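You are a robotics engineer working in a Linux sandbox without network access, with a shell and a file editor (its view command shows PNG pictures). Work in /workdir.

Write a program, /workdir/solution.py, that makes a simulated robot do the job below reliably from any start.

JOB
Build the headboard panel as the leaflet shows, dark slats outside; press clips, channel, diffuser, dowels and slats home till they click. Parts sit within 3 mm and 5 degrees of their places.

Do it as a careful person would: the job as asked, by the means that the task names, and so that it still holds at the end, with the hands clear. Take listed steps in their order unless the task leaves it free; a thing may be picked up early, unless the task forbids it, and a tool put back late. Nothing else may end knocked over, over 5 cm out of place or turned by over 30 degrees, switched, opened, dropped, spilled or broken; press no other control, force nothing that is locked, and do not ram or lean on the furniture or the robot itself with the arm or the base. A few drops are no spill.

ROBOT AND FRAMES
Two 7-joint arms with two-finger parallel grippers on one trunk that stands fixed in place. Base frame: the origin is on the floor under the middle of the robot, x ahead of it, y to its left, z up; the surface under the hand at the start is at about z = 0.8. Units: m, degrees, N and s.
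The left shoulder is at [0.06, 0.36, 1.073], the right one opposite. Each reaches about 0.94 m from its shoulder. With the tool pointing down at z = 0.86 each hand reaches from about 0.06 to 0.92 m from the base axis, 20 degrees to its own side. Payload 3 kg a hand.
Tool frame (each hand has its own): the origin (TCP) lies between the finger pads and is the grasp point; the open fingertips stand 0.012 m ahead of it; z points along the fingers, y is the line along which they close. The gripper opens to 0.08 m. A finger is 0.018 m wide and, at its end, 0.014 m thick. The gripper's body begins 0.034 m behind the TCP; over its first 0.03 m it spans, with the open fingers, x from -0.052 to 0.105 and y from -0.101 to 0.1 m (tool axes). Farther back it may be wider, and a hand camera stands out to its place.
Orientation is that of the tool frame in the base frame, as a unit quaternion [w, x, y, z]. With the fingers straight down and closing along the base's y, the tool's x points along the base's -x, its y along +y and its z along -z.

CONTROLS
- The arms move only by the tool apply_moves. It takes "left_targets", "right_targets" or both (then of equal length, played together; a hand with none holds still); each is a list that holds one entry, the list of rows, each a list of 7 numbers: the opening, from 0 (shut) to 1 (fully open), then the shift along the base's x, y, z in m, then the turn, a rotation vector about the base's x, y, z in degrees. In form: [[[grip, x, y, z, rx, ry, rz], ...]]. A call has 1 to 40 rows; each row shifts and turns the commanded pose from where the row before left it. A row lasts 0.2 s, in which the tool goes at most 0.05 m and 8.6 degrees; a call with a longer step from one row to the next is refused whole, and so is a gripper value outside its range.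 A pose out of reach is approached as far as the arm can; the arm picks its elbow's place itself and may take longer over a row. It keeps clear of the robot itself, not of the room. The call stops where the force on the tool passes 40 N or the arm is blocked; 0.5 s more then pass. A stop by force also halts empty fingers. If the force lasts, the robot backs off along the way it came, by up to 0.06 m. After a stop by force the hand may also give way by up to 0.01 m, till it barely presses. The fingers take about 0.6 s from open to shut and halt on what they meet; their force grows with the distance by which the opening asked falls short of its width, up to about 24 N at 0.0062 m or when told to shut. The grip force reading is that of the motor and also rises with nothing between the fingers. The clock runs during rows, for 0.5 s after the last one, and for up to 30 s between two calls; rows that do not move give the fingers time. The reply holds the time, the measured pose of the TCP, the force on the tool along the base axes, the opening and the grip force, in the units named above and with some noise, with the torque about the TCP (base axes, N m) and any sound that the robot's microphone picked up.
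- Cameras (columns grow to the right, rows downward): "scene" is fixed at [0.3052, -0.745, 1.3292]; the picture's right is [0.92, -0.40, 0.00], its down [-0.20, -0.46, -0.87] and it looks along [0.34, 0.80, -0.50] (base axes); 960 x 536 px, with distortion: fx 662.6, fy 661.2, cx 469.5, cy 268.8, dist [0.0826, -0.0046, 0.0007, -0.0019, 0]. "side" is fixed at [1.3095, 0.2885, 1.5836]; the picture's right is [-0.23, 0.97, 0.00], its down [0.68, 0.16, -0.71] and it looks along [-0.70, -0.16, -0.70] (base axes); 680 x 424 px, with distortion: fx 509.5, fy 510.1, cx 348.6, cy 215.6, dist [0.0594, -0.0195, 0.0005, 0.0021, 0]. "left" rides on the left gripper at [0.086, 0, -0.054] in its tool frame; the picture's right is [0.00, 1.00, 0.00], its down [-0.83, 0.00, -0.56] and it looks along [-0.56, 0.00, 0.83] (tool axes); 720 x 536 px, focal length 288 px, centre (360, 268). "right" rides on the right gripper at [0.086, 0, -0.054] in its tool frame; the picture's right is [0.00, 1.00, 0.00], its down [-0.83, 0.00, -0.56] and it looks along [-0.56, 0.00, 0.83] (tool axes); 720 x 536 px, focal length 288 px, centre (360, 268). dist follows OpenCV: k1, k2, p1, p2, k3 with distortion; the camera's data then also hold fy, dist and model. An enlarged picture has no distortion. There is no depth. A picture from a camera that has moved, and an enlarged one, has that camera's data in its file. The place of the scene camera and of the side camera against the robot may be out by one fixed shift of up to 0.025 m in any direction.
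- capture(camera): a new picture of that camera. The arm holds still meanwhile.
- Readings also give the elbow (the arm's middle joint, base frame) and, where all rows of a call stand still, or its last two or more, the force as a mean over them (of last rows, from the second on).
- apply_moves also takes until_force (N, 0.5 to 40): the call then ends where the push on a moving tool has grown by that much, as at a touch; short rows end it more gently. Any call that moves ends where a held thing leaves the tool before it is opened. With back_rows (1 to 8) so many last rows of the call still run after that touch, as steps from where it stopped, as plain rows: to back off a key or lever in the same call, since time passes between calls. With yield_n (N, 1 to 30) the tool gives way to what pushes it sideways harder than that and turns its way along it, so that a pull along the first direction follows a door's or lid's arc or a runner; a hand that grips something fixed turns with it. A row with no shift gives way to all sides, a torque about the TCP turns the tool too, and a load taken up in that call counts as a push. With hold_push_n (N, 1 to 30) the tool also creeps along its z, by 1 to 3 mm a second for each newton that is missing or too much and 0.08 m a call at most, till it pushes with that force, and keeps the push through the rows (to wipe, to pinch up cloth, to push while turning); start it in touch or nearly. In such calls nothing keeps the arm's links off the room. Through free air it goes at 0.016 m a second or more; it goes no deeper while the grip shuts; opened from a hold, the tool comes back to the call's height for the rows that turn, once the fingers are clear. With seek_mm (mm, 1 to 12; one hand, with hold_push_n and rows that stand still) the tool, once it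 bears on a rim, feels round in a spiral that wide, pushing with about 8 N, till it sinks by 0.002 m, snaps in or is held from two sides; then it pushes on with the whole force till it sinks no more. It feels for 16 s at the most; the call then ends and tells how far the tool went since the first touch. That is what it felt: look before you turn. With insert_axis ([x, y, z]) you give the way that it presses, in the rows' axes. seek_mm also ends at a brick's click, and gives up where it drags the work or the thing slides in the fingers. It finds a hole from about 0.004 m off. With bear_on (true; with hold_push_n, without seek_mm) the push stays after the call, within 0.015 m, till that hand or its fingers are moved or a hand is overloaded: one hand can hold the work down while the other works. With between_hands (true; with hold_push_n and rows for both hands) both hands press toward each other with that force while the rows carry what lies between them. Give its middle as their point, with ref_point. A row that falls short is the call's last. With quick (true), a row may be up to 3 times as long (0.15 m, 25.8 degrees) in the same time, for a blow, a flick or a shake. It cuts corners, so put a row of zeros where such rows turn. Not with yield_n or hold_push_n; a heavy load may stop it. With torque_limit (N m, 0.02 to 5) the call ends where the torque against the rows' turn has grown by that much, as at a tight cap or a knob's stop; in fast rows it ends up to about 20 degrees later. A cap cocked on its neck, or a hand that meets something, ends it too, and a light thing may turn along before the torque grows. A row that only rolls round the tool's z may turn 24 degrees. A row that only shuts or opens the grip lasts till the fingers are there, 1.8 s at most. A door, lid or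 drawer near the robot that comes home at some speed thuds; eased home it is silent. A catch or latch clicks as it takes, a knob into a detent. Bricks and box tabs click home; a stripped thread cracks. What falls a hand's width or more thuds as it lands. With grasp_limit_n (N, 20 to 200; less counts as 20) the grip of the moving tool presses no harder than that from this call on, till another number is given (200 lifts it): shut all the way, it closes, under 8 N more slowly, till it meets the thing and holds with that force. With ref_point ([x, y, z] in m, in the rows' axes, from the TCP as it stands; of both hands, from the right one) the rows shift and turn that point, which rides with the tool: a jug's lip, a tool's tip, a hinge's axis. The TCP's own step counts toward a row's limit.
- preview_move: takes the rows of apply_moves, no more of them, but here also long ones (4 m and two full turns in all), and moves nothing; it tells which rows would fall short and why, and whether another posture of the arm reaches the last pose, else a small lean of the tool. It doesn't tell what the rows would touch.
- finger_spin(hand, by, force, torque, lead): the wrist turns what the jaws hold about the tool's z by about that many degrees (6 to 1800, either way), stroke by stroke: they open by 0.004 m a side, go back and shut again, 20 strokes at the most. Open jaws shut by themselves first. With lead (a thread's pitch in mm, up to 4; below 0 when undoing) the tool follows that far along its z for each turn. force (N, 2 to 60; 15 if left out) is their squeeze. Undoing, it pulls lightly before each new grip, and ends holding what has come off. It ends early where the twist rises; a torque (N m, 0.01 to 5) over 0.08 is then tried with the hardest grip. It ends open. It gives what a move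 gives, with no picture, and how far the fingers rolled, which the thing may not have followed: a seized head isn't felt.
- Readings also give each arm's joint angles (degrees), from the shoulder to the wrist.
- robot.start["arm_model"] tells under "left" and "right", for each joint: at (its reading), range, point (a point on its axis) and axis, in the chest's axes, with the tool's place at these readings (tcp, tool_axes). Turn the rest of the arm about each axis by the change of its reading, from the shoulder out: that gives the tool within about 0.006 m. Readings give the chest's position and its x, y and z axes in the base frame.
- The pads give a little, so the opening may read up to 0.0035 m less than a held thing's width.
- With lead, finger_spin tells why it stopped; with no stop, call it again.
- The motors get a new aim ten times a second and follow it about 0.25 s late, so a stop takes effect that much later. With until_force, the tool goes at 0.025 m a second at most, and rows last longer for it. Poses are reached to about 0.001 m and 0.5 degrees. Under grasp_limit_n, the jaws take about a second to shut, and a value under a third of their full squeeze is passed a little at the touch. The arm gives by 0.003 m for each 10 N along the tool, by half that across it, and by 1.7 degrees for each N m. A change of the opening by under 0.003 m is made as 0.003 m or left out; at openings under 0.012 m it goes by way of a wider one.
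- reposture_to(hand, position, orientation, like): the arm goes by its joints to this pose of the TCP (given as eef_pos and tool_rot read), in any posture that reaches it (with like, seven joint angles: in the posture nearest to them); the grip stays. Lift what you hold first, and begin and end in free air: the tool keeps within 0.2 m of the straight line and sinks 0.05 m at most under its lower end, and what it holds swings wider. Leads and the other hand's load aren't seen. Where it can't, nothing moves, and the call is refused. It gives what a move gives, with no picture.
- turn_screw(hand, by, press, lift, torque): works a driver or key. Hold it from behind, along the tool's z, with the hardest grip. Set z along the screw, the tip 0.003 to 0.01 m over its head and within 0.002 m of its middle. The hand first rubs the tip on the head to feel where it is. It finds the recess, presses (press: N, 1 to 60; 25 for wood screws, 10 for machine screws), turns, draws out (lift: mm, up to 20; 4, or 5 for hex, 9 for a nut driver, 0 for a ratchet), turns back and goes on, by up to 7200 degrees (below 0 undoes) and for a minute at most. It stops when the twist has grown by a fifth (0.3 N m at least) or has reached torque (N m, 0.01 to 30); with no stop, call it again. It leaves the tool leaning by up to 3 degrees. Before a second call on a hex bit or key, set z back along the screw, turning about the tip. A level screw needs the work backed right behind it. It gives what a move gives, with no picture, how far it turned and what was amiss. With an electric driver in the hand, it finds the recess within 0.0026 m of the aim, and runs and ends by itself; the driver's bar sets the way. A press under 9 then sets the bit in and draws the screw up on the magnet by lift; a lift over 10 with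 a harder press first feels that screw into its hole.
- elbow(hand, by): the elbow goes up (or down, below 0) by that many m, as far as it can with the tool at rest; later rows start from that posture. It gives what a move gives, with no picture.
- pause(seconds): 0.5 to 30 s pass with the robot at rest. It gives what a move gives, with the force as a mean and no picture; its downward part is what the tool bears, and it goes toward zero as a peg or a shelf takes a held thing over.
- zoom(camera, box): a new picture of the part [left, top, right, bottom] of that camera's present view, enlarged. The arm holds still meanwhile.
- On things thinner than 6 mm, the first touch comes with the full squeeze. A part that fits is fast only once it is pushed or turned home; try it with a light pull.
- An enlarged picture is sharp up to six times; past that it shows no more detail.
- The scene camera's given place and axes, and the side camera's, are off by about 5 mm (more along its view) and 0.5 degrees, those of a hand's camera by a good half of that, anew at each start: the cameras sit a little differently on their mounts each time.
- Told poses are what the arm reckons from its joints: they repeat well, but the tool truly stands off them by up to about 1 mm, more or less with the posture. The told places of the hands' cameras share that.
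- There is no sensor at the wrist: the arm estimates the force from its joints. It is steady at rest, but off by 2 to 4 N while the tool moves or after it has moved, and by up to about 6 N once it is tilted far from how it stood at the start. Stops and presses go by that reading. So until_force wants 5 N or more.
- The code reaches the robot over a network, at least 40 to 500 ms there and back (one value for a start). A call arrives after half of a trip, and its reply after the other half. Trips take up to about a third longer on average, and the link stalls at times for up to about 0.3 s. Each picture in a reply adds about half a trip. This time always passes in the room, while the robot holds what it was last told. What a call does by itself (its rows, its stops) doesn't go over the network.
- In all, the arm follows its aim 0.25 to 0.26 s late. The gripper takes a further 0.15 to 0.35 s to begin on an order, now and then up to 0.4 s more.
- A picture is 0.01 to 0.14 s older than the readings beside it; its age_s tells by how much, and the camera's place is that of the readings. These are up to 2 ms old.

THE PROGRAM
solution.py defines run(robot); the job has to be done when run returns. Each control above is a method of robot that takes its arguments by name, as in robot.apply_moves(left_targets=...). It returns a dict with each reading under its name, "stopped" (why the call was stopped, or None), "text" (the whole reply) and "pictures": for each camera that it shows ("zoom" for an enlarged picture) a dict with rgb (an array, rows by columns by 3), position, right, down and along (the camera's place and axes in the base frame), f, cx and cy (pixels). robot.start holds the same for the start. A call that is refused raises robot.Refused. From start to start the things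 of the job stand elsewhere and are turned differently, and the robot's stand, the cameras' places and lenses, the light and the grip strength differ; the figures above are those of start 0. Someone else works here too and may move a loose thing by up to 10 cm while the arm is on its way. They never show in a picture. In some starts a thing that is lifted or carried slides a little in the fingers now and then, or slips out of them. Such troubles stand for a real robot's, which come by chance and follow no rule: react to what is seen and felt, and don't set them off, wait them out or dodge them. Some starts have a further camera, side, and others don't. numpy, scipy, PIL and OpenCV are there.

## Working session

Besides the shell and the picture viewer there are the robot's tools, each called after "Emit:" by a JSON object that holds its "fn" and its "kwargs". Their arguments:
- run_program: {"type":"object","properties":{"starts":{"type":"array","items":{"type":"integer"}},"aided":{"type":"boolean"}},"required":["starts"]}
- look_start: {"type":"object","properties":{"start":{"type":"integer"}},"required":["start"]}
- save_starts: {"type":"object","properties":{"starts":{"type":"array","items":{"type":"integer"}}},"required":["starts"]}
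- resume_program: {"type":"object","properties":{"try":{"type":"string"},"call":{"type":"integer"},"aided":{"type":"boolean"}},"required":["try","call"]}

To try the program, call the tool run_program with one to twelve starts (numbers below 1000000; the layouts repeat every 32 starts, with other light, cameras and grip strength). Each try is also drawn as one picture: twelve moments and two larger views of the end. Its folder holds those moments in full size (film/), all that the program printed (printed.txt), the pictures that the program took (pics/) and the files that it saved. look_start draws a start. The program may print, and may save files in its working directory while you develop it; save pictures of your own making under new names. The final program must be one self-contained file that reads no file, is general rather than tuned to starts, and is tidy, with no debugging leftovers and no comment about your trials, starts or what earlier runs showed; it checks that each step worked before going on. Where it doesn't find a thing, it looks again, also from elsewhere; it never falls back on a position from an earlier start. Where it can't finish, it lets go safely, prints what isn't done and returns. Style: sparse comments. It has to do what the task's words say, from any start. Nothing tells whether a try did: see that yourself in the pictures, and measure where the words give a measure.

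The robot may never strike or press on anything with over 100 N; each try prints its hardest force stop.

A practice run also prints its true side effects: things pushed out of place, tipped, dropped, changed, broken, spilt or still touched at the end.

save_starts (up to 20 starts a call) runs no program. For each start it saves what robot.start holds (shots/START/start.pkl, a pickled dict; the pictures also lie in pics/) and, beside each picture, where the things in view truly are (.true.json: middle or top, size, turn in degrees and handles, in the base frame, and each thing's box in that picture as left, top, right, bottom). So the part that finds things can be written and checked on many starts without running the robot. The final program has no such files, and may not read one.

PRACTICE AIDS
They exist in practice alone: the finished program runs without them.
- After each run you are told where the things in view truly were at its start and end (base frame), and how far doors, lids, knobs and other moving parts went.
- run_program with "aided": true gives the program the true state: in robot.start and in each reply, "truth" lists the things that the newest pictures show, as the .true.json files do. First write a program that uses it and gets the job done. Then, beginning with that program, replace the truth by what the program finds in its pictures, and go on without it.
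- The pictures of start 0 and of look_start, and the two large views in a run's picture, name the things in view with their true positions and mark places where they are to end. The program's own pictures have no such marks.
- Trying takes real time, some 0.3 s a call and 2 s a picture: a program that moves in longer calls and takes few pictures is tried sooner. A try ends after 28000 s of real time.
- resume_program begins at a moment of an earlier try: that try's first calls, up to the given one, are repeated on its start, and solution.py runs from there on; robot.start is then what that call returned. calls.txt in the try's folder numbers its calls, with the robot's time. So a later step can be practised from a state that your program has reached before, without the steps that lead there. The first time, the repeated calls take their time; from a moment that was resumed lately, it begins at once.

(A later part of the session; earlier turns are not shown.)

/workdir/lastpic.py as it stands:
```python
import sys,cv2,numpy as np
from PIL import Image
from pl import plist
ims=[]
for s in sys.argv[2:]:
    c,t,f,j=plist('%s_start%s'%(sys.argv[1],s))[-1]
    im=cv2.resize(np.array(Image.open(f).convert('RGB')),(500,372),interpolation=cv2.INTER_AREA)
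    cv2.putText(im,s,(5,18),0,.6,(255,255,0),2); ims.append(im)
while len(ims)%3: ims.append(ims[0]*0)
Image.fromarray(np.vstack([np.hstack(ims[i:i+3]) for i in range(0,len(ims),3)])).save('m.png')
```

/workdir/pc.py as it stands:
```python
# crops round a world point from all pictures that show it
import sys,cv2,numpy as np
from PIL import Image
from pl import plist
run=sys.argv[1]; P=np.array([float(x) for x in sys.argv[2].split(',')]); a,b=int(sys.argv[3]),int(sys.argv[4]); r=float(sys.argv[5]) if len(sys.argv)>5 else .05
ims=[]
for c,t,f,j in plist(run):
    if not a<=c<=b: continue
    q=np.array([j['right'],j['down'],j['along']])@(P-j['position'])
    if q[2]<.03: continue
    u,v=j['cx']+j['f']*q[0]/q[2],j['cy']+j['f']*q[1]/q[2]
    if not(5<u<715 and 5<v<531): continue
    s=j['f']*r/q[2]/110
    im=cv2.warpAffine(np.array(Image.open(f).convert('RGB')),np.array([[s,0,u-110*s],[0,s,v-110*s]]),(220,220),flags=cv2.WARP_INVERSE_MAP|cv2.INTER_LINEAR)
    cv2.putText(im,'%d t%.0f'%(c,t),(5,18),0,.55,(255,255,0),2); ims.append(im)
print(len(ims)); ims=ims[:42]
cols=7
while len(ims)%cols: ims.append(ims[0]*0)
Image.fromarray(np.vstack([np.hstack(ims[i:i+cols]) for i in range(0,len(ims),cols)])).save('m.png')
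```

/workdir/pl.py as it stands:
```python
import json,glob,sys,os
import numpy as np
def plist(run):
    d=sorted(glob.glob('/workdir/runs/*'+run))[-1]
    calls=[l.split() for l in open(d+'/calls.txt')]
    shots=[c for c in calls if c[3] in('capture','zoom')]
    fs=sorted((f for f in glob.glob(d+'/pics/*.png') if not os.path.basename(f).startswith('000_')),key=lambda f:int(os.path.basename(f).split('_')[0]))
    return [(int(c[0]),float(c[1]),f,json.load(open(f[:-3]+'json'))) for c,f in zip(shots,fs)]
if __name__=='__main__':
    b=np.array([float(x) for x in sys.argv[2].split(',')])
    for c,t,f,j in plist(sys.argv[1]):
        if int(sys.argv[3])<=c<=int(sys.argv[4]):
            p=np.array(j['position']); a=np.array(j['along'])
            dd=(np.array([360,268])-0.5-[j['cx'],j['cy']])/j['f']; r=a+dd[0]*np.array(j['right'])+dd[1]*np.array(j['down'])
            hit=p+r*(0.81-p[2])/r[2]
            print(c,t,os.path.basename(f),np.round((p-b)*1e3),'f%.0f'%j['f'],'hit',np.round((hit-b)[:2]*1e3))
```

Emit:
{"fn": "run_program", "kwargs": {"starts": [288,289,291,293,295,297,300,301,303,306]}}

```text
start 288: the program ran to its end; ended at 2033 s after 938 calls; force stops 0; side effects: none; picture: runs/045_start288/film.png
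truly, at the start (base frame, m): oak edge rail middle [0.69, -0.295, 0.82], turned 0.0 degrees; oak edge rail middle [0.69, -0.35, 0.82], turned 0.0 degrees; yellow diode bar middle [0.69, -0.189, 0.813], turned -96.0 degrees; steel channel clip middle [0.525, -0.082, 0.808], turned -97.0 degrees; steel channel clip middle [0.568, -0.179, 0.817], turned -54.0 degrees; aluminium light channel middle [0.725, -0.135, 0.816], turned -90.0 degrees; opal diffuser middle [0.725, -0.239, 0.815], turned -90.0 degrees; slat dowel middle [0.557, 0.525, 0.805], turned 105.0 degrees; slat dowel middle [0.785, 0.536, 0.805], turned 42.0 degrees; slat dowel middle [0.643, 0.421, 0.814], turned 80.0 degrees; slat dowel middle [0.668, 0.509, 0.805], turned 162.0 degrees; slat dowel middle [0.532, 0.24, 0.811], turned 143.0 degrees; slat dowel middle [0.548, 0.301, 0.814], turned 14.0 degrees; slat dowel middle [0.601, 0.325, 0.814], turned -22.0 degrees; slat dowel middle [0.526, 0.016, 0.805], turned 16.0 degrees; pale oak slat middle [0.766, 0.444, 0.818], turned 106.0 degrees
truly, at the end (base frame, m): oak edge rail middle [0.583, 0.051, 0.838], turned 90.0 degrees; oak edge rail middle [0.799, 0.051, 0.838], turned 90.0 degrees; yellow diode bar middle [0.691, 0.05, 0.837], turned -90.0 degrees; steel channel clip middle [0.746, 0.05, 0.835], turned -90.0 degrees; steel channel clip middle [0.636, 0.05, 0.835], turned -90.0 degrees; aluminium light channel middle [0.691, 0.05, 0.839], turned -90.0 degrees; opal diffuser middle [0.691, 0.05, 0.85], turned -90.0 degrees; slat dowel middle [0.631, -0.054, 0.83], turned 1.0 degrees; slat dowel middle [0.631, -0.002, 0.83], turned 2.0 degrees; slat dowel middle [0.751, -0.054, 0.83], turned -15.0 degrees; slat dowel middle [0.631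, 0.103, 0.83], turned 0.0 degrees; slat dowel middle [0.751, 0.154, 0.83], turned -45.0 degrees; slat dowel middle [0.631, 0.155, 0.83], turned -15.0 degrees; slat dowel middle [0.751, -0.002, 0.831], turned 15.0 degrees; slat dowel middle [0.751, 0.102, 0.83], turned -1.0 degrees; pale oak slat middle [0.691, 0.102, 0.836], turned 90.0 degrees
Setback: the right arm falls short.
The panel is assembled.

start 289: the program ran to its end; ended at 1938 s after 889 calls; force stops 0; side effects: none; picture: runs/045_start289/film.png
truly, at the start (base frame, m): oak edge rail middle [0.69, -0.395, 0.82], turned 0.0 degrees; oak edge rail middle [0.67, -0.458, 0.82], turned -172.0 degrees; yellow diode bar middle [0.753, -0.286, 0.813], turned 89.0 degrees; steel channel clip middle [0.543, -0.225, 0.817], turned 19.0 degrees; steel channel clip middle [0.594, -0.293, 0.817], turned 58.0 degrees; aluminium light channel middle [0.795, -0.231, 0.816], turned 80.0 degrees; opal diffuser middle [0.725, -0.339, 0.815], turned -90.0 degrees; slat dowel middle [0.607, 0.33, 0.814], turned 10.0 degrees; slat dowel middle [0.652, 0.312, 0.814], turned -46.0 degrees; slat dowel middle [0.622, 0.421, 0.805], turned 105.0 degrees; slat dowel middle [0.548, 0.359, 0.814], turned 38.0 degrees; slat dowel middle [0.523, 0.27, 0.805], turned -145.0 degrees; slat dowel middle [0.542, 0.098, 0.814], turned -74.0 degrees; slat dowel middle [0.609, 0.239, 0.814], turned -14.0 degrees; slat dowel middle [0.597, 0.154, 0.814], turned 10.0 degrees; pale oak slat middle [0.786, 0.31, 0.818], turned -83.0 degrees
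truly, at the end (base frame, m): oak edge rail middle [0.584, -0.049, 0.838], turned 90.0 degrees; oak edge rail middle [0.8, -0.05, 0.838], turned -90.0 degrees; yellow diode bar middle [0.692, -0.05, 0.837], turned 90.0 degrees; steel channel clip middle [0.636, -0.05, 0.835], turned 90.0 degrees; steel channel clip middle [0.746, -0.05, 0.835], turned 90.0 degrees; aluminium light channel middle [0.691, -0.05, 0.839], turned 90.0 degrees; opal diffuser middle [0.691, -0.05, 0.85], turned -90.0 degrees; slat dowel middle [0.631, 0.054, 0.83], turned -10.0 degrees; slat dowel middle [0.751, -0.102, 0.831], turned 16.0 degrees; slat dowel middle [0.751, -0.154, 0.83], turned -2.0 degrees; slat dowel middle [0.631, -0.154, 0.83], turned -20.0 degrees; slat dowel middle [0.631, -0.102, 0.83], turned 0.0 degrees; slat dowel middle [0.751, 0.054, 0.83], turned 17.0 degrees; slat dowel middle [0.631, 0.002, 0.83], turned -14.0 degrees; slat dowel middle [0.751, 0.002, 0.83], turned 17.0 degrees; pale oak slat middle [0.691, -0.102, 0.836], turned -90.0 degrees
The panel is assembled.

start 291: the program ran to its end; ended at 1802 s after 931 calls; force stops 0; side effects: none; picture: runs/045_start291/film.png
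truly, at the start (base frame, m): oak edge rail middle [0.69, -0.245, 0.82], turned 0.0 degrees; oak edge rail middle [0.69, -0.3, 0.82], turned 0.0 degrees; yellow diode bar middle [0.725, -0.137, 0.813], turned -90.0 degrees; steel channel clip middle [0.532, -0.027, 0.814], turned 62.0 degrees; steel channel clip middle [0.582, -0.134, 0.817], turned -87.0 degrees; aluminium light channel middle [0.725, -0.085, 0.816], turned -90.0 degrees; opal diffuser middle [0.725, -0.189, 0.815], turned -90.0 degrees; slat dowel middle [0.822, 0.402, 0.814], turned 57.0 degrees; slat dowel middle [0.701, 0.422, 0.814], turned -21.0 degrees; slat dowel middle [0.673, 0.418, 0.814], turned -78.0 degrees; slat dowel middle [0.779, 0.575, 0.805], turned -106.0 degrees; slat dowel middle [0.609, 0.309, 0.814], turned 55.0 degrees; slat dowel middle [0.525, 0.291, 0.805], turned 143.0 degrees; slat dowel middle [0.644, 0.389, 0.814], turned 88.0 degrees; slat dowel middle [0.523, 0.47, 0.805], turned 130.0 degrees; pale oak slat middle [0.643, 0.565, 0.816], turned -9.0 degrees
truly, at the end (base frame, m): oak edge rail middle [0.799, 0.099, 0.838], turned 90.0 degrees; oak edge rail middle [0.584, 0.1, 0.838], turned 90.0 degrees; yellow diode bar middle [0.691, 0.1, 0.837], turned -90.0 degrees; steel channel clip middle [0.746, 0.1, 0.835], turned 90.0 degrees; steel channel clip middle [0.636, 0.1, 0.835], turned -90.0 degrees; aluminium light channel middle [0.691, 0.1, 0.839], turned -90.0 degrees; opal diffuser middle [0.691, 0.1, 0.85], turned -90.0 degrees; slat dowel middle [0.631, 0.152, 0.83], turned -15.0 degrees; slat dowel middle [0.751, -0.004, 0.83], turned -17.0 degrees; slat dowel middle [0.751, 0.152, 0.83], turned 15.0 degrees; slat dowel middle [0.631, -0.004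, 0.83], turned -1.0 degrees; slat dowel middle [0.751, 0.048, 0.83], turned 15.0 degrees; slat dowel middle [0.751, 0.204, 0.83], turned -105.0 degrees; slat dowel middle [0.631, 0.204, 0.83], turned 15.0 degrees; slat dowel middle [0.631, 0.048, 0.83], turned -165.0 degrees; pale oak slat middle [0.691, 0.152, 0.836], turned -90.0 degrees
The panel is assembled.

start 293: the program ran to its end; ended at 1724 s after 917 calls; force stops 0; side effects: none; picture: runs/045_start293/film.png
truly, at the start (base frame, m): oak edge rail middle [0.64, -0.373, 0.82], turned 180.0 degrees; oak edge rail middle [0.59, -0.45, 0.82], turned 0.0 degrees; yellow diode bar middle [0.625, -0.287, 0.813], turned -90.0 degrees; steel channel clip middle [0.468, -0.203, 0.817], turned 166.0 degrees; steel channel clip middle [0.488, -0.375, 0.817], turned 72.0 degrees; aluminium light channel middle [0.688, -0.242, 0.816], turned 98.0 degrees; opal diffuser middle [0.625, -0.339, 0.815], turned -90.0 degrees; slat dowel middle [0.429, 0.248, 0.805], turned 169.0 degrees; slat dowel middle [0.504, 0.43, 0.805], turned -43.0 degrees; slat dowel middle [0.462, 0.417, 0.805], turned -170.0 degrees; slat dowel middle [0.577, 0.377, 0.814], turned -31.0 degrees; slat dowel middle [0.508, 0.112, 0.814], turned -19.0 degrees; slat dowel middle [0.446, 0.138, 0.814], turned -58.0 degrees; slat dowel middle [0.445, 0.108, 0.814], turned -85.0 degrees; slat dowel middle [0.418, -0.132, 0.805], turned 116.0 degrees; pale oak slat middle [0.625, 0.335, 0.818], turned -90.0 degrees
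truly, at the end (base frame, m): oak edge rail middle [0.483, -0.049, 0.838], turned -90.0 degrees; oak edge rail middle [0.699, -0.049, 0.838], turned 90.0 degrees; yellow diode bar middle [0.591, -0.05, 0.837], turned -90.0 degrees; steel channel clip middle [0.536, -0.05, 0.835], turned 90.0 degrees; steel channel clip middle [0.646, -0.05, 0.835], turned 90.0 degrees; aluminium light channel middle [0.591, -0.05, 0.839], turned 90.0 degrees; opal diffuser middle [0.591, -0.05, 0.85], turned -90.0 degrees; slat dowel middle [0.651, -0.154, 0.83], turned 78.0 degrees; slat dowel middle [0.531, -0.154, 0.83], turned 2.0 degrees; slat dowel middle [0.531, -0.102, 0.83], turned 1.0 degrees; slat dowel middle [0.531, 0.002, 0.83], turned -16.0 degrees; slat dowel middle [0.651, -0.102, 0.83], turned -15.0 degrees; slat dowel middle [0.651, 0.002, 0.831], turned 3.0 degrees; slat dowel middle [0.651, 0.054, 0.83], turned 16.0 degrees; slat dowel middle [0.531, 0.054, 0.83], turned -45.0 degrees; pale oak slat middle [0.591, 0.002, 0.836], turned -90.0 degrees
Setback: the left arm was stopped: stopped in row 14 (left hand): the held thing left the tool; the commanded pose is now the measured one.
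The panel is assembled.

start 295: the program ran to its end; ended at 1720 s after 880 calls; force stops 0; side effects: none; picture: runs/045_start295/film.png
truly, at the start (base frame, m): oak edge rail middle [0.527, -0.387, 0.82], turned -3.0 degrees; oak edge rail middle [0.49, -0.45, 0.82], turned 0.0 degrees; yellow diode bar middle [0.525, -0.287, 0.813], turned -90.0 degrees; steel channel clip middle [0.402, -0.253, 0.817], turned -64.0 degrees; steel channel clip middle [0.353, -0.315, 0.817], turned 62.0 degrees; aluminium light channel middle [0.622, -0.229, 0.816], turned 87.0 degrees; opal diffuser middle [0.525, -0.339, 0.815], turned -90.0 degrees; slat dowel middle [0.44, 0.426, 0.805], turned 157.0 degrees; slat dowel middle [0.521, 0.372, 0.814], turned -74.0 degrees; slat dowel middle [0.609, 0.373, 0.814], turned 52.0 degrees; slat dowel middle [0.349, 0.434, 0.805], turned 170.0 degrees; slat dowel middle [0.335, -0.071, 0.812], turned -156.0 degrees; slat dowel middle [0.419, 0.101, 0.814], turned -11.0 degrees; slat dowel middle [0.404, 0.18, 0.814], turned 43.0 degrees; slat dowel middle [0.409, 0.234, 0.814], turned 17.0 degrees; pale oak slat middle [0.525, 0.335, 0.818], turned -90.0 degrees
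truly, at the end (base frame, m): oak edge rail middle [0.383, -0.05, 0.838], turned 90.0 degrees; oak edge rail middle [0.598, -0.05, 0.838], turned 90.0 degrees; yellow diode bar middle [0.49, -0.05, 0.837], turned -90.0 degrees; steel channel clip middle [0.546, -0.05, 0.835], turned -90.0 degrees; steel channel clip middle [0.436, -0.05, 0.835], turned 90.0 degrees; aluminium light channel middle [0.491, -0.05, 0.839], turned 90.0 degrees; opal diffuser middle [0.491, -0.05, 0.85], turned -90.0 degrees; slat dowel middle [0.431, -0.102, 0.83], turned 0.0 degrees; slat dowel middle [0.551, -0.154, 0.83], turned -14.0 degrees; slat dowel middle [0.431, -0.154, 0.83], turned -15.0 degrees; slat dowel middle [0.431, 0.054, 0.83], turned 0.0 degrees; slat dowel middle [0.551, -0.102, 0.83], turned 1.0 degrees; slat dowel middle [0.431, 0.002, 0.831], turned -14.0 degrees; slat dowel middle [0.551, 0.002, 0.83], turned 15.0 degrees; slat dowel middle [0.551, 0.054, 0.83], turned -15.0 degrees; pale oak slat middle [0.491, -0.102, 0.836], turned -90.0 degrees
Setback: the grip on the diffuser is not right.
The panel is assembled.

start 297: the program ran to its end; ended at 1830 s after 1004 calls; force stops 0; side effects: none; picture: runs/045_start297/film.png
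truly, at the start (base frame, m): oak edge rail middle [0.69, -0.395, 0.82], turned 0.0 degrees; oak edge rail middle [0.69, -0.45, 0.82], turned 0.0 degrees; yellow diode bar middle [0.725, -0.265, 0.813], turned -89.0 degrees; steel channel clip middle [0.545, -0.232, 0.817], turned -65.0 degrees; steel channel clip middle [0.55, -0.3, 0.817], turned 58.0 degrees; aluminium light channel middle [0.725, -0.235, 0.816], turned -90.0 degrees; opal diffuser middle [0.725, -0.339, 0.815], turned -90.0 degrees; slat dowel middle [0.6, 0.428, 0.805], turned 78.0 degrees; slat dowel middle [0.818, 0.426, 0.805], turned 96.0 degrees; slat dowel middle [0.635, 0.374, 0.814], turned -99.0 degrees; slat dowel middle [0.556, 0.352, 0.814], turned -1.0 degrees; slat dowel middle [0.544, 0.156, 0.814], turned 38.0 degrees; slat dowel middle [0.519, 0.331, 0.805], turned -79.0 degrees; slat dowel middle [0.53, 0.191, 0.805], turned 173.0 degrees; slat dowel middle [0.517, -0.078, 0.805], turned -117.0 degrees; pale oak slat middle [0.725, 0.335, 0.818], turned -90.0 degrees
truly, at the end (base frame, m): oak edge rail middle [0.583, -0.05, 0.838], turned 90.0 degrees; oak edge rail middle [0.799, -0.05, 0.838], turned 90.0 degrees; yellow diode bar middle [0.691, -0.05, 0.837], turned -90.0 degrees; steel channel clip middle [0.746, -0.05, 0.835], turned -90.0 degrees; steel channel clip middle [0.636, -0.05, 0.835], turned 90.0 degrees; aluminium light channel middle [0.691, -0.05, 0.839], turned -90.0 degrees; opal diffuser middle [0.691, -0.05, 0.85], turned -90.0 degrees; slat dowel middle [0.631, -0.154, 0.831], turned 10.0 degrees; slat dowel middle [0.751, -0.154, 0.83], turned -2.0 degrees; slat dowel middle [0.631, -0.102, 0.83], turned 15.0 degrees; slat dowel middle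 [0.751, 0.002, 0.83], turned 14.0 degrees; slat dowel middle [0.751, 0.054, 0.83], turned -15.0 degrees; slat dowel middle [0.751, -0.102, 0.83], turned 15.0 degrees; slat dowel middle [0.631, 0.002, 0.83], turned 74.0 degrees; slat dowel middle [0.631, 0.054, 0.83], turned 135.0 degrees; pale oak slat middle [0.691, 0.002, 0.836], turned -90.0 degrees
Setback: the right arm was stopped: stopped in row 5 (right hand): the held thing left the tool; the commanded pose is now the measured one.
Setback: the right arm was stopped: stopped in row 5 (right hand): the held thing left the tool; the commanded pose is now the measured one.
Setback: the left arm was stopped: stopped in row 5 (left hand): the held thing left the tool; the commanded pose is now the measured one.
The panel is assembled.

start 300: the program ran to its end; ended at 1781 s after 899 calls; force stops 0; side effects: none; picture: runs/045_start300/film.png
truly, at the start (base frame, m): oak edge rail middle [0.54, -0.345, 0.82], turned 0.0 degrees; oak edge rail middle [0.54, -0.4, 0.82], turned 0.0 degrees; yellow diode bar middle [0.575, -0.237, 0.813], turned -90.0 degrees; steel channel clip middle [0.452, -0.195, 0.817], turned -79.0 degrees; steel channel clip middle [0.429, -0.237, 0.817], turned -87.0 degrees; aluminium light channel middle [0.575, -0.185, 0.816], turned -90.0 degrees; opal diffuser middle [0.575, -0.289, 0.815], turned -90.0 degrees; slat dowel middle [0.395, 0.475, 0.805], turned -107.0 degrees; slat dowel middle [0.441, 0.467, 0.805], turned -124.0 degrees; slat dowel middle [0.461, 0.384, 0.814], turned -74.0 degrees; slat dowel middle [0.491, 0.476, 0.805], turned 114.0 degrees; slat dowel middle [0.447, 0.187, 0.814], turned 13.0 degrees; slat dowel middle [0.378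, 0.399, 0.805], turned 173.0 degrees; slat dowel middle [0.399, -0.093, 0.814], turned -5.0 degrees; slat dowel middle [0.368, 0.037, 0.805], turned 54.0 degrees; pale oak slat middle [0.552, 0.475, 0.815], turned -6.0 degrees
truly, at the end (base frame, m): oak edge rail middle [0.433, 0.001, 0.838], turned 90.0 degrees; oak edge rail middle [0.648, 0.001, 0.838], turned 90.0 degrees; yellow diode bar middle [0.541, 0.0, 0.837], turned -90.0 degrees; steel channel clip middle [0.596, 0.0, 0.835], turned -90.0 degrees; steel channel clip middle [0.486, 0.0, 0.835], turned 90.0 degrees; aluminium light channel middle [0.541, 0.0, 0.839], turned -90.0 degrees; opal diffuser middle [0.541, 0.0, 0.85], turned -90.0 degrees; slat dowel middle [0.481, -0.104, 0.83], turned -2.0 degrees; slat dowel middle [0.481, 0.052, 0.83], turned -13.0 degrees; slat dowel middle [0.481, 0.104, 0.83], turned -15.0 degrees; slat dowel middle [0.481, -0.052, 0.831], turned 9.0 degrees; slat dowel middle [0.601, 0.104, 0.83], turned -15.0 degrees; slat dowel middle [0.601, -0.104, 0.83], turned 45.0 degrees; slat dowel middle [0.601, 0.052, 0.83], turned 17.0 degrees; slat dowel middle [0.601, -0.052, 0.83], turned -135.0 degrees; pale oak slat middle [0.541, 0.052, 0.836], turned -90.0 degrees
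Setback: the right arm was stopped: stopped in row 4 (right hand): the held thing left the tool; the commanded pose is now the measured one.
The panel is assembled.

start 301: the program ran to its end; ended at 2037 s after 1034 calls; force stops 0; side effects: none; picture: runs/045_start301/film.png
truly, at the start (base frame, m): oak edge rail middle [0.64, -0.295, 0.82], turned 0.0 degrees; oak edge rail middle [0.605, -0.383, 0.82], turned 157.0 degrees; yellow diode bar middle [0.675, -0.187, 0.813], turned -90.0 degrees; steel channel clip middle [0.518, -0.11, 0.817], turned -48.0 degrees; steel channel clip middle [0.502, -0.238, 0.817], turned 19.0 degrees; aluminium light channel middle [0.675, -0.135, 0.816], turned -90.0 degrees; opal diffuser middle [0.675, -0.239, 0.815], turned -90.0 degrees; slat dowel middle [0.576, 0.518, 0.805], turned -17.0 degrees; slat dowel middle [0.47, 0.458, 0.805], turned 148.0 degrees; slat dowel middle [0.611, 0.478, 0.814], turned -20.0 degrees; slat dowel middle [0.47, 0.345, 0.805], turned -170.0 degrees; slat dowel middle [0.55, 0.211, 0.814], turned -15.0 degrees; slat dowel middle [0.497, 0.319, 0.814], turned -16.0 degrees; slat dowel middle [0.465, 0.254, 0.805], turned 131.0 degrees; slat dowel middle [0.499, 0.215, 0.814], turned -32.0 degrees; pale oak slat middle [0.822, 0.545, 0.814], turned 17.0 degrees
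truly, at the end (base frame, m): oak edge rail middle [0.534, 0.05, 0.838], turned 90.0 degrees; oak edge rail middle [0.749, 0.049, 0.838], turned -90.0 degrees; yellow diode bar middle [0.64, 0.05, 0.837], turned -90.0 degrees; steel channel clip middle [0.586, 0.05, 0.835], turned -90.0 degrees; steel channel clip middle [0.696, 0.05, 0.835], turned 90.0 degrees; aluminium light channel middle [0.641, 0.05, 0.839], turned -90.0 degrees; opal diffuser middle [0.641, 0.05, 0.85], turned -90.0 degrees; slat dowel middle [0.581, -0.002, 0.83], turned -40.0 degrees; slat dowel middle [0.581, 0.102, 0.83], turned -165.0 degrees; slat dowel middle [0.581, -0.054, 0.83], turned 15.0 degrees; slat dowel middle [0.701, 0.102, 0.831], turned 105.0 degrees; slat dowel middle [0.701, -0.002, 0.83], turned 50.0 degrees; slat dowel middle [0.581, 0.154, 0.831], turned 15.0 degrees; slat dowel middle [0.701, 0.154, 0.83], turned -75.0 degrees; slat dowel middle [0.701, -0.054, 0.831], turned 15.0 degrees; pale oak slat middle [0.641, -0.002, 0.836], turned 90.0 degrees
Setback: the grip on the clip is not right.
Setback: the right arm was stopped: stopped (right hand): the held thing left the tool; the commanded pose is now the measured one.
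The panel is assembled.

start 303: the program ran to its end; ended at 2092 s after 1088 calls; force stops 0; side effects: none; picture: runs/045_start303/film.png
truly, at the start (base frame, m): oak edge rail middle [0.64, -0.295, 0.82], turned 0.0 degrees; oak edge rail middle [0.64, -0.35, 0.82], turned 0.0 degrees; yellow diode bar middle [0.675, -0.187, 0.813], turned -90.0 degrees; steel channel clip middle [0.503, -0.133, 0.817], turned -91.0 degrees; steel channel clip middle [0.51, -0.235, 0.817], turned 27.0 degrees; aluminium light channel middle [0.675, -0.135, 0.816], turned -90.0 degrees; opal diffuser middle [0.675, -0.239, 0.815], turned -90.0 degrees; slat dowel middle [0.512, 0.518, 0.805], turned 122.0 degrees; slat dowel middle [0.577, 0.513, 0.805], turned 153.0 degrees; slat dowel middle [0.493, 0.416, 0.814], turned 156.0 degrees; slat dowel middle [0.579, 0.461, 0.814], turned -20.0 degrees; slat dowel middle [0.536, 0.191, 0.814], turned -91.0 degrees; slat dowel middle [0.472, 0.415, 0.805], turned -148.0 degrees; slat dowel middle [0.477, 0.191, 0.805], turned 172.0 degrees; slat dowel middle [0.499, 0.022, 0.814], turned -115.0 degrees; pale oak slat middle [0.744, 0.51, 0.809], turned 89.0 degrees
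truly, at the end (base frame, m): oak edge rail middle [0.533, 0.051, 0.838], turned 90.0 degrees; oak edge rail middle [0.748, 0.051, 0.838], turned 90.0 degrees; yellow diode bar middle [0.64, 0.051, 0.837], turned -90.0 degrees; steel channel clip middle [0.696, 0.051, 0.835], turned -90.0 degrees; steel channel clip middle [0.586, 0.051, 0.835], turned 90.0 degrees; aluminium light channel middle [0.641, 0.051, 0.839], turned -90.0 degrees; opal diffuser middle [0.641, 0.051, 0.85], turned -90.0 degrees; slat dowel middle [0.581, -0.053, 0.831], turned -2.0 degrees; slat dowel middle [0.581, 0.103, 0.83], turned -1.0 degrees; slat dowel middle [0.701, -0.053, 0.83], turned -16.0 degrees; slat dowel middle [0.581, -0.001, 0.83], turned 15.0 degrees; slat dowel middle [0.536, 0.192, 0.814], turned -91.0 degrees; slat dowel middle [0.581, 0.155, 0.83], turned -2.0 degrees; slat dowel middle [0.701, -0.001, 0.831], turned 19.0 degrees; slat dowel middle [0.701, 0.155, 0.83], turned 13.0 degrees; pale oak slat middle [0.744, 0.51, 0.809], turned 89.0 degrees
Setback: no dowel is found that can be gripped.
Setback: no dowel is found that can be gripped.
Setback: no dowel is found that can be gripped.
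Setback: no dowel is found that can be gripped.
Setback: no dowel is found that can be gripped.
Setback: no dowel is found that can be gripped.
Setback: no dowel is found that can be gripped.
Setback: no dowel is found that can be gripped.
Setback: no dowel is found that can be gripped.
Stopped, because no dowel is found that can be gripped. Not fitted: 1 x dowel, 2 x pale slat, 2 x dark slat.

start 306: the program ran to its end; ended at 1622 s after 898 calls; force stops 0; side effects: none; picture: runs/045_start306/film.png
truly, at the start (base frame, m): oak edge rail middle [0.64, -0.345, 0.82], turned 0.0 degrees; oak edge rail middle [0.64, -0.4, 0.82], turned 0.0 degrees; yellow diode bar middle [0.675, -0.237, 0.813], turned -90.0 degrees; steel channel clip middle [0.491, -0.214, 0.817], turned -113.0 degrees; steel channel clip middle [0.521, -0.283, 0.817], turned -166.0 degrees; aluminium light channel middle [0.675, -0.185, 0.816], turned -90.0 degrees; opal diffuser middle [0.675, -0.289, 0.815], turned -90.0 degrees; slat dowel middle [0.492, 0.364, 0.814], turned 32.0 degrees; slat dowel middle [0.496, 0.468, 0.805], turned -69.0 degrees; slat dowel middle [0.56, 0.469, 0.805], turned 53.0 degrees; slat dowel middle [0.467, 0.34, 0.805], turned -10.0 degrees; slat dowel middle [0.557, 0.246, 0.814], turned -77.0 degrees; slat dowel middle [0.553, 0.181, 0.814], turned 5.0 degrees; slat dowel middle [0.478, 0.419, 0.809], turned 131.0 degrees; slat dowel middle [0.547, 0.285, 0.814], turned 0.0 degrees; pale oak slat middle [0.686, 0.479, 0.814], turned -131.0 degrees
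truly, at the end (base frame, m): oak edge rail middle [0.533, 0.0, 0.838], turned 90.0 degrees; oak edge rail middle [0.748, 0.0, 0.838], turned 90.0 degrees; yellow diode bar middle [0.641, 0.0, 0.837], turned -90.0 degrees; steel channel clip middle [0.696, 0.0, 0.835], turned -90.0 degrees; steel channel clip middle [0.586, 0.0, 0.835], turned -90.0 degrees; aluminium light channel middle [0.641, 0.0, 0.839], turned -90.0 degrees; opal diffuser middle [0.641, 0.0, 0.85], turned -90.0 degrees; slat dowel middle [0.581, 0.104, 0.83], turned -15.0 degrees; slat dowel middle [0.581, -0.052, 0.83], turned 3.0 degrees; slat dowel middle [0.581, 0.052, 0.83], turned 0.0 degrees; slat dowel middle [0.701, -0.052, 0.83], turned 166.0 degrees; slat dowel middle [0.701, -0.104, 0.83], turned -13.0 degrees; slat dowel middle [0.701, 0.052, 0.83], turned -15.0 degrees; slat dowel middle [0.581, -0.104, 0.83], turned -45.0 degrees; slat dowel middle [0.701, 0.104, 0.83], turned 162.0 degrees; pale oak slat middle [0.641, 0.052, 0.836], turned -90.0 degrees
Setback: the grip on the dowel is not right.
The panel is assembled.
```

```bash
cd /workdir; cmp solution.py final_c.py && echo same; python3 lastpic.py 045 288 289 291 293 295 297 300 301 306
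```

```text
same
```

View /workdir/m.png

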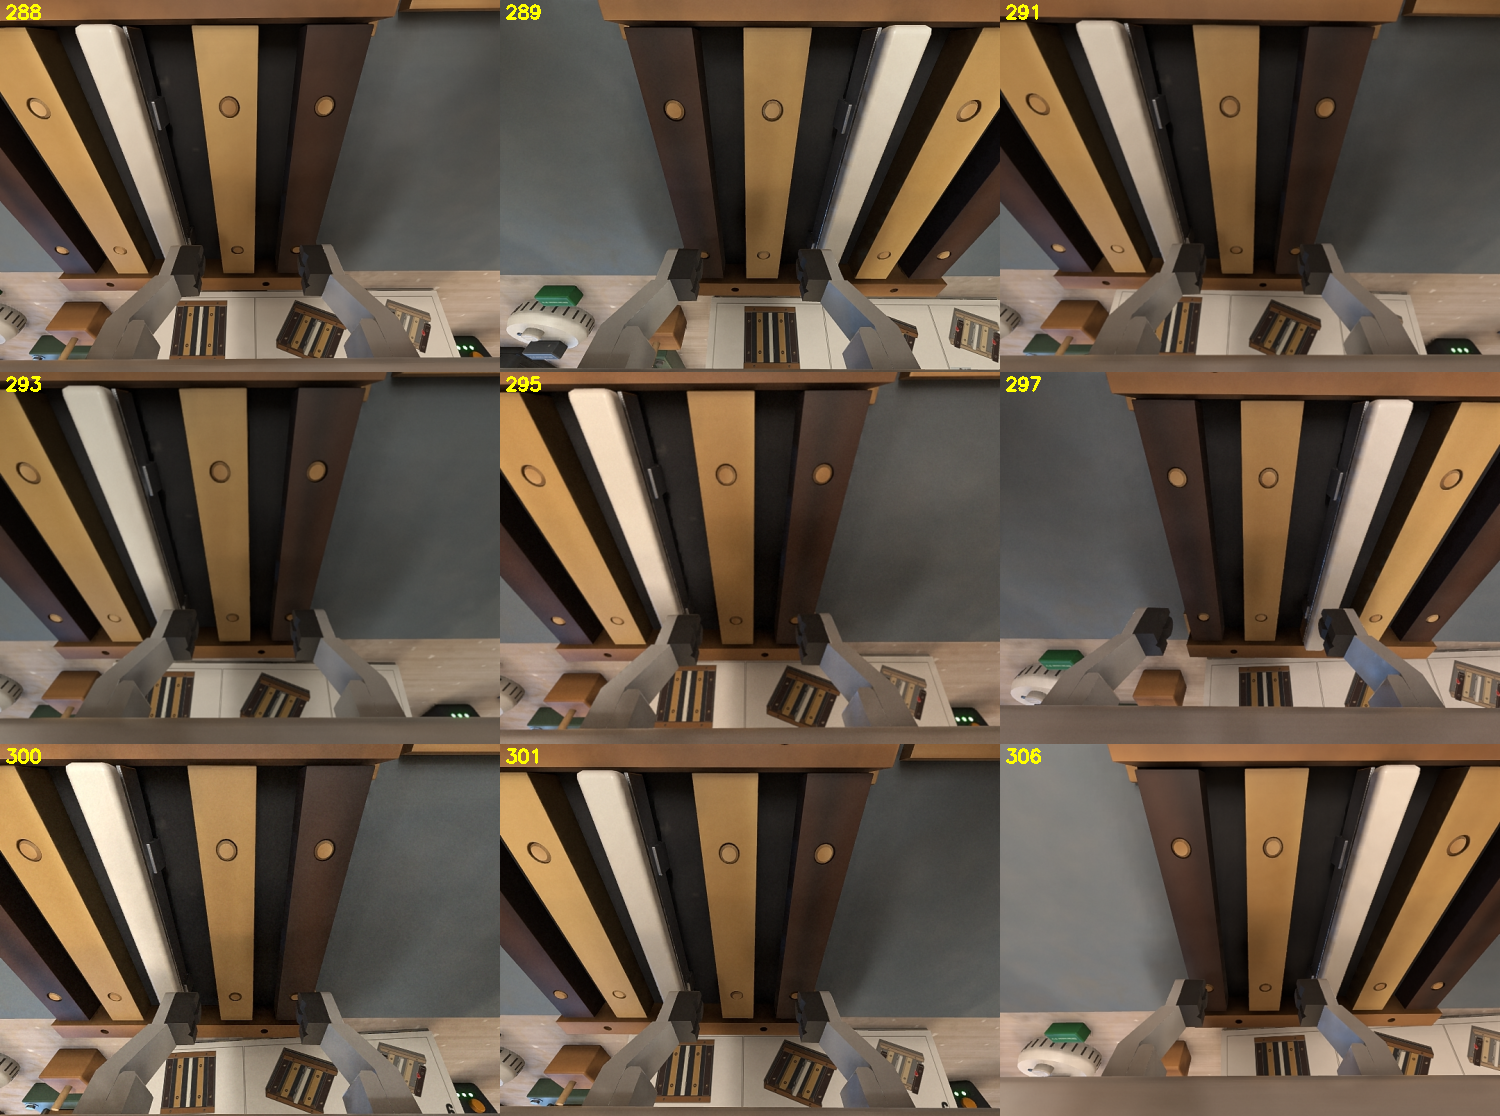

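```bash
cd /workdir && python3 pl.py 045_start303 0.64,0.05,0.827 800 1090 | awk '{print $1,$2,$3,$4,$5,$6,$7,$8}' | head -70; python3 pc.py 045_start303 0.536,0.192,0.814 880 1090 0.05; sed -n 60,207p src/g_plan.py
```

```text
801 1558.3 863_zoom.png [-146. 193. 147.] f1481 hit
803 1560.3 865_zoom.png [-101. 222. 112.] f1378 hit
813 1590.5 875_right.png [-172. -20. 254.] f288 hit
815 1593.0 877_right.png [-27. -20. 254.] f288 hit
817 1595.7 880_right.png [ -27. -220. 254.] f288
819 1598.1 882_right.png [-172. -221. 254.] f288 hit
821 1600.7 884_right.png [-171. -420. 254.] f288 hit
823 1603.2 886_right.png [ -27. -420. 254.] f288
827 1611.8 890_left.png [-169. 21. 254.] f288 hit
829 1614.3 892_left.png [-24. 21. 254.] f288 hit
831 1616.9 894_left.png [-23. 221. 254.] f288 hit
833 1619.4 896_left.png [-168. 222. 254.] f288 hit
835 1622.0 898_left.png [-168. 421. 254.] f288 hit
837 1624.5 900_left.png [-23. 420. 254.] f288 hit
840 1642.7 903_zoom.png [-146. 193. 148.] f1489 hit
842 1644.7 905_zoom.png [-99. 222. 113.] f1381 hit
850 1666.1 913_right.png [-205. -100. 256.] f288 hit
852 1668.4 915_right.png [ -85. -100. 255.] f288
854 1670.6 917_right.png [ 35. -100. 255.] f288
856 1673.3 919_right.png [ 35. -320. 256.] f288
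858 1675.5 921_right.png [ -85. -320. 255.] f288
860 1677.8 923_right.png [-205. -320. 255.] f288 hit
862 1680.5 926_right.png [-205. -540. 255.] f288 hit
864 1682.7 928_right.png [ -85. -540. 255.] f288
866 1684.9 930_right.png [ 35. -540. 255.] f288
870 1692.9 934_left.png [-205. 100. 253.] f288 hit
872 1695.2 936_left.png [-85. 100. 253.] f288 hit
874 1697.4 938_left.png [ 35. 100. 253.] f288
876 1700.1 940_left.png [ 36. 320. 253.] f288
878 1702.3 942_left.png [-84. 320. 253.] f288 hit
880 1704.6 944_left.png [-204. 320. 253.] f288 hit
882 1707.3 946_left.png [-204. 540. 252.] f288 hit
884 1709.5 948_left.png [-84. 540. 253.] f288 hit
886 1711.8 950_left.png [ 36. 539. 253.] f288
894 1737.6 958_right.png [-170. -20. 255.] f288 hit
896 1740.1 960_right.png [-25. -20. 255.] f288 hit
898 1742.8 962_right.png [ -25. -220. 255.] f288
900 1745.3 964_right.png [-170. -220. 255.] f288 hit
902 1748.0 966_right.png [-170. -420. 255.] f288 hit
904 1750.4 968_right.png [ -26. -420. 255.] f288
908 1758.4 972_left.png [-170. 21. 254.] f288 hit
910 1760.9 974_left.png [-25. 21. 254.] f288 hit
912 1763.6 976_left.png [-24. 220. 254.] f288 hit
914 1766.0 978_left.png [-169. 222. 254.] f288 hit
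916 1768.7 980_left.png [-169. 421. 254.] f288 hit
918 1771.2 983_left.png [-24. 420. 253.] f288 hit
921 1789.8 986_zoom.png [-147. 193. 147.] f1479 hit
923 1791.8 988_zoom.png [-101. 222. 113.] f1378 hit
931 1813.5 996_right.png [-205. -101. 255.] f288 hit
933 1815.8 998_right.png [ -85. -101. 254.] f288
935 1818.0 1000_right.png [ 34. -101. 255.] f288
937 1820.7 1002_right.png [ 34. -321. 255.] f288
939 1823.1 1004_right.png [ -86. -321. 255.] f288
941 1825.3 1006_right.png [-206. -321. 255.] f288 hit
943 1828.0 1008_right.png [-206. -541. 255.] f288 hit
945 1830.3 1010_right.png [ -86. -541. 255.] f288
947 1832.5 1012_right.png [ 35. -541. 255.] f288
952 1842.5 1017_left.png [-205. 100. 254.] f288 hit
954 1844.9 1019_left.png [-85. 100. 253.] f288 hit
956 1847.2 1021_left.png [ 36. 99. 253.] f288
958 1849.8 1023_left.png [ 36. 320. 253.] f288
960 1852.1 1025_left.png [-84. 319. 253.] f288 hit
962 1854.3 1027_left.png [-204. 320. 253.] f288 hit
964 1856.9 1029_left.png [-204. 540. 253.] f288 hit
966 1859.2 1031_left.png [-84. 540. 253.] f288 hit
968 1861.6 1033_left.png [ 36. 540. 254.] f288
977 1889.6 1043_right.png [-172. -20. 254.] f288 hit
979 1892.1 1045_right.png [-27. -20. 254.] f288 hit
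981 1894.7 1047_right.png [ -27. -221. 254.] f288
983 1897.2 1049_right.png [-171. -221. 254.] f288 hit
29
    y = unit(y - x * (x @ y))
    return np.c_[x, y, np.cross(x, y)]


def level_frame(axis):
    """A frame with x along the axis and y level."""
    return frame(axis, np.cross(UP, axis) + [0, 1e-6, 0])


def stands(thing):
    return thing.shape.rod and abs(thing.pose.R[2, 0]) > 0.85


def tilt_of(tool):
    return np.degrees(np.arcsin(tool.R[2, 0]))


def levelling_tilt(shape, held):
    """The tool's tilt at which the held part is level, or a dowel upright."""
    if shape.long:
        return np.degrees(np.arctan(held.R[2, 0] / held.R[0, 0]))
    x, _, z = held.R[:, 0] if shape.rod else -held.R[:, 2]
    angle = np.degrees(np.arctan2(-x, z))
    if not shape.rod:
        return angle
    if abs(held.R[1, 0]) > 0.7:
        return 0.0
    return wrap(angle, 180) if abs(wrap(angle, 180)) < 30 else wrap(angle - 90, 180)


def bar_grips(thing):
    """Grips across a long part; one that is the wrong way up is best held toward an end, to be passed on."""
    shape, fitting = thing.shape, FITTINGS[thing.shape]
    pose, size = as_it_lies(shape, thing.pose)
    upright, width = thing.pose.R[2, 2] > 0.85, size[1] if pose.R[2, 2] > 0.85 else None
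    bites = fitting.bites if upright else min(size[2] / MM - 1.5, 17) * vec(1, 0.7, 0.45)
    for R, dislike in ((pose.R, 0), (level_frame(pose.R[:, 0]), 1))[:1 + (abs(pose.R[2, 1]) > 0.1)]:
        span = abs(R[:, 1] @ pose.R) @ size
        for flip, (k, bite), offset, tilt in product((0, 180), enumerate(bites), steps(60, 15), (0, -15)[:1 + (shape is RAIL)]):
            local = Pose(vec(-offset * MM, 0, size[2] / 2 + TIP - bite * MM), ry(tilt) @ DOWN)
            awkward = abs(offset - fitting.offset) / 20 if upright or not width else (60 - offset) / 30 + 4 * (offset < 45)
            yield Grip(Pose(pose.p, R @ rz(flip)) @ local, width, span, tilt / 12 - dislike - k - awkward,
                       upright and abs(offset) <= (60 if shape is RAIL else 30))


def clip_grips(thing):
    pose = thing.pose
    axis = 1 if abs(pose.R[2, 1]) < 0.7 else 0
    for sign, level, tilt, depth in product((1, -1), (True, False), (None, 0, -15, 15), (4, 1.5, -1)):
        y = sign * unit(pose.R[:, axis] * [1, 1, 0 if level else 1])
        z = -pose.R[:, 2] if tilt is None else turn(tilt * y) @ -UP
        R = np.roll(frame(y, z), 1, 1)
        tool = Pose(pose.p - R[:, 2] * (TIP - depth * MM), R)
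        if R[2, 2] > -0.8 or tilt_of(tool) < -20 or abs(y[2]) > 0.35:
            continue
        lean = levelling_tilt(CLIP, tool.inv() @ pose)
        ready = axis == 1 and abs(lean) < 5 and depth > 0
        left = abs(lean - np.clip(lean, -20, 33))
        yield Grip(tool, CLIP.size[axis], abs(y @ pose.R) @ CLIP.size, depth / 2 - 2 - left / 8 - abs(lean) / 20, ready)


def dowel_grips(thing):
    p, axis = thing.pose.p, thing.pose.R[:, 0]
    if stands(thing):
        for roll in range(0, 360, 30):
            R = level_frame(-axis * np.sign(axis[2])) @ rx(roll)
            yield Grip(Pose(p, R) @ DOWEL_ALONG.inv(), 10 * MM, 10 * MM, 3, True)
        return
    for sign, share in product((1, -1), (1, 0.5, 0)[:1 if abs(axis[2]) < 0.05 else 3]):
        base = Pose(p, level_frame(sign * unit(axis * [1, 1, share])))
        aligned = (1 - share) * abs(axis[2]) < 0.06
        for offset, depth, swivel in product((12, 14, 10, 16.5, 18.5, 5, 0), (3.5, 2), steps(15, 7.5)):
            tool = base @ Pose(vec(-offset * MM, 0, TIP - depth * MM - (1 - share) * sign * axis[2] * offset * MM), rz(swivel) @ DOWN)
            span = 10 * MM / np.cos(np.radians(swivel)) + 18 * MM * abs(np.tan(np.radians(swivel)))
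            if offset + abs(swivel) / 4 + 10 * (1 - share) * abs(axis[2]) < 19:
                yield Grip(tool, 10 * MM, span, depth - 3.5 - ((offset - 12) / 5) ** 2 * (1 if offset > 12 else 0.4) - (swivel / 12) ** 2,
                           aligned and 10 <= offset <= 14)
        for offset, depth, swivel in product((0, 3, -3, 5, -5, 6.5, -6.5), (3.5, 1.5, -1), steps(19, 4.75)):
            tool = base @ Pose([0, 0, 0], rz(90 + swivel)) @ Pose(vec(offset * MM, 0, TIP - depth * MM), DOWN)
            if aligned:
                yield Grip(tool, None, (30 + abs(swivel) / 10) * MM, min(depth / 2, 3 * depth) - 2 - abs(offset) / 4 - (swivel / 8) ** 2, False)


def all_grips(thing):
    maker = {DOWEL: dowel_grips, CLIP: clip_grips}.get(thing.shape, bar_grips)
    return [g for g in maker(thing) if -22 < tilt_of(g.tool) < 35]


def with_headroom(hand, grips, obstacles):
    """The grips that leave the gripper's body and the arm room, leaned about the fingertips where need be."""
    kept = []
    for angle in (0, 8, -8, 15, -15):
        if grips:
            pivot = vec(-9 * MM * np.sign(angle), 0, TIP)
            lean = Pose(pivot, ry(angle)) @ Pose(-pivot)
            clear = room(np.array([g.tool @ lean @ GRIPPER_BODY for g in grips]), obstacles) > 4 * MM
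            clear &= [hand.stretch(g.tool @ lean) > FOLDED for g in grips]
            kept += [g._replace(tool=g.tool @ lean, liking=g.liking - abs(angle) / 5, ready=g.ready and not angle)
                     for g in compress(grips, clear)]
            grips = list(compress(grips, ~clear))
    return [g for g in kept if -22 < tilt_of(g.tool) < 35 and hand.reaches(g.tool, 0.712)]


def free_grips(hand, thing, obstacles, scoop=False):
    """The ways to take the thing that leave the fingers room; scooping ones may take a neighbour of its kind along."""
    grips = [g._replace(ready=False, width=None) if scoop else g for g in with_headroom(hand, all_grips(thing), obstacles)]
    if not grips:
        return []
    gaps = MM * vec(5, 3.5, 2.2, 1.3, 0.6, 12, 16, 20, 24)[:9 if scoop else 4]
    points = np.array([[g.tool @ fingers(g.span + 2 * gap) for gap in gaps] for g in grips])
    margins = np.minimum(leeway(points, obstacles), gaps[:, None])
    if scoop:
        margins = np.minimum(margins, leeway(points[:, 4], [t for t in obstacles if t.shape is not thing.shape])[:, None] + 0.5 * MM)
    free = []
    for grip, margin in zip(grips, margins):
        near_gap, far_gap = gaps[margin.argmax(0)]
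        least = margin.max(0).min()
        if least > (0.2 if scoop else 1) * MM and grip.span + near_gap + far_gap < 0.078:
            free.append(grip._replace(tool=grip.tool @ Pose([0, (far_gap - near_gap) / 2, 0]), margin=least,
                                      opening=grip.span + near_gap + far_gap, liking=grip.liking + 2 * min(least / MM, 3.5)))
    return gentle(thing, free, obstacles) if free and thing.shape.rod and not scoop else free


def gentle(dowel, grips, obstacles):
    """The grips that set no other dowel rolling as they shut; those that swing the dowel into something are liked less."""
    core = np.outer(steps(0.5, 0.125), DOWEL.size * [1, 0, 0])
    swung = np.array([g.tool @ squared(DOWEL, g.tool.inv() @ dowel.pose) @ core for g in grips])
    shut = np.array([g.tool @ fingers((g.width or g.span) - 4 * MM) for g in grips])
    harm = 2 * (room(shut, [t for t in obstacles if t.shape.rod]).min(1) < 0.8 * MM)
    for t in obstacles:
        knocks = t.distance(swung).min(1) < min(t.distance(dowel.pose @ core).min() - 0.5 * MM, 6.5 * MM)
        harm = np.maximum(harm, knocks * (1 + t.shape.rod))
    return [g._replace(liking=g.liking - 3 * h) for g, h in zip(grips, harm) if h < 2]


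def touches(thing):
    """Tool poses that rest the shut fingertips on top of the thing, with how far each is off its middle."""
    shape, yaw = thing.shape, thing.pose.yaw
    skin = thing.pose @ np.concatenate([middle + block(2 * half, 2 * MM) for middle, half in zip(shape.middles, shape.halves)])
    skin = skin[thing.distance(skin) < 0.3 * MM]
    for quarter, along, across in product(range(0, 360, 90), steps(0.3, 0.15), steps(18, 3) * MM):
        tool = downward(thing.pose.p + rz(yaw) @ vec(along * max(shape.size[0], 0.05), across, 0), yaw + quarter)
        under = abs(tool.inv() @ skin)[:, :2]
        top, inner_top = (skin[(under < MM * (vec(9, 14) - inset)).all(1), 2].max(initial=0) for inset in (0, 2.9))
        if inner_top > max(top - 0.7 * MM, thing.pose.p[2]):
            yield abs(along) + abs(across) / 0.03, Pose([*tool.p[:2], top + TIP], tool.R)
```

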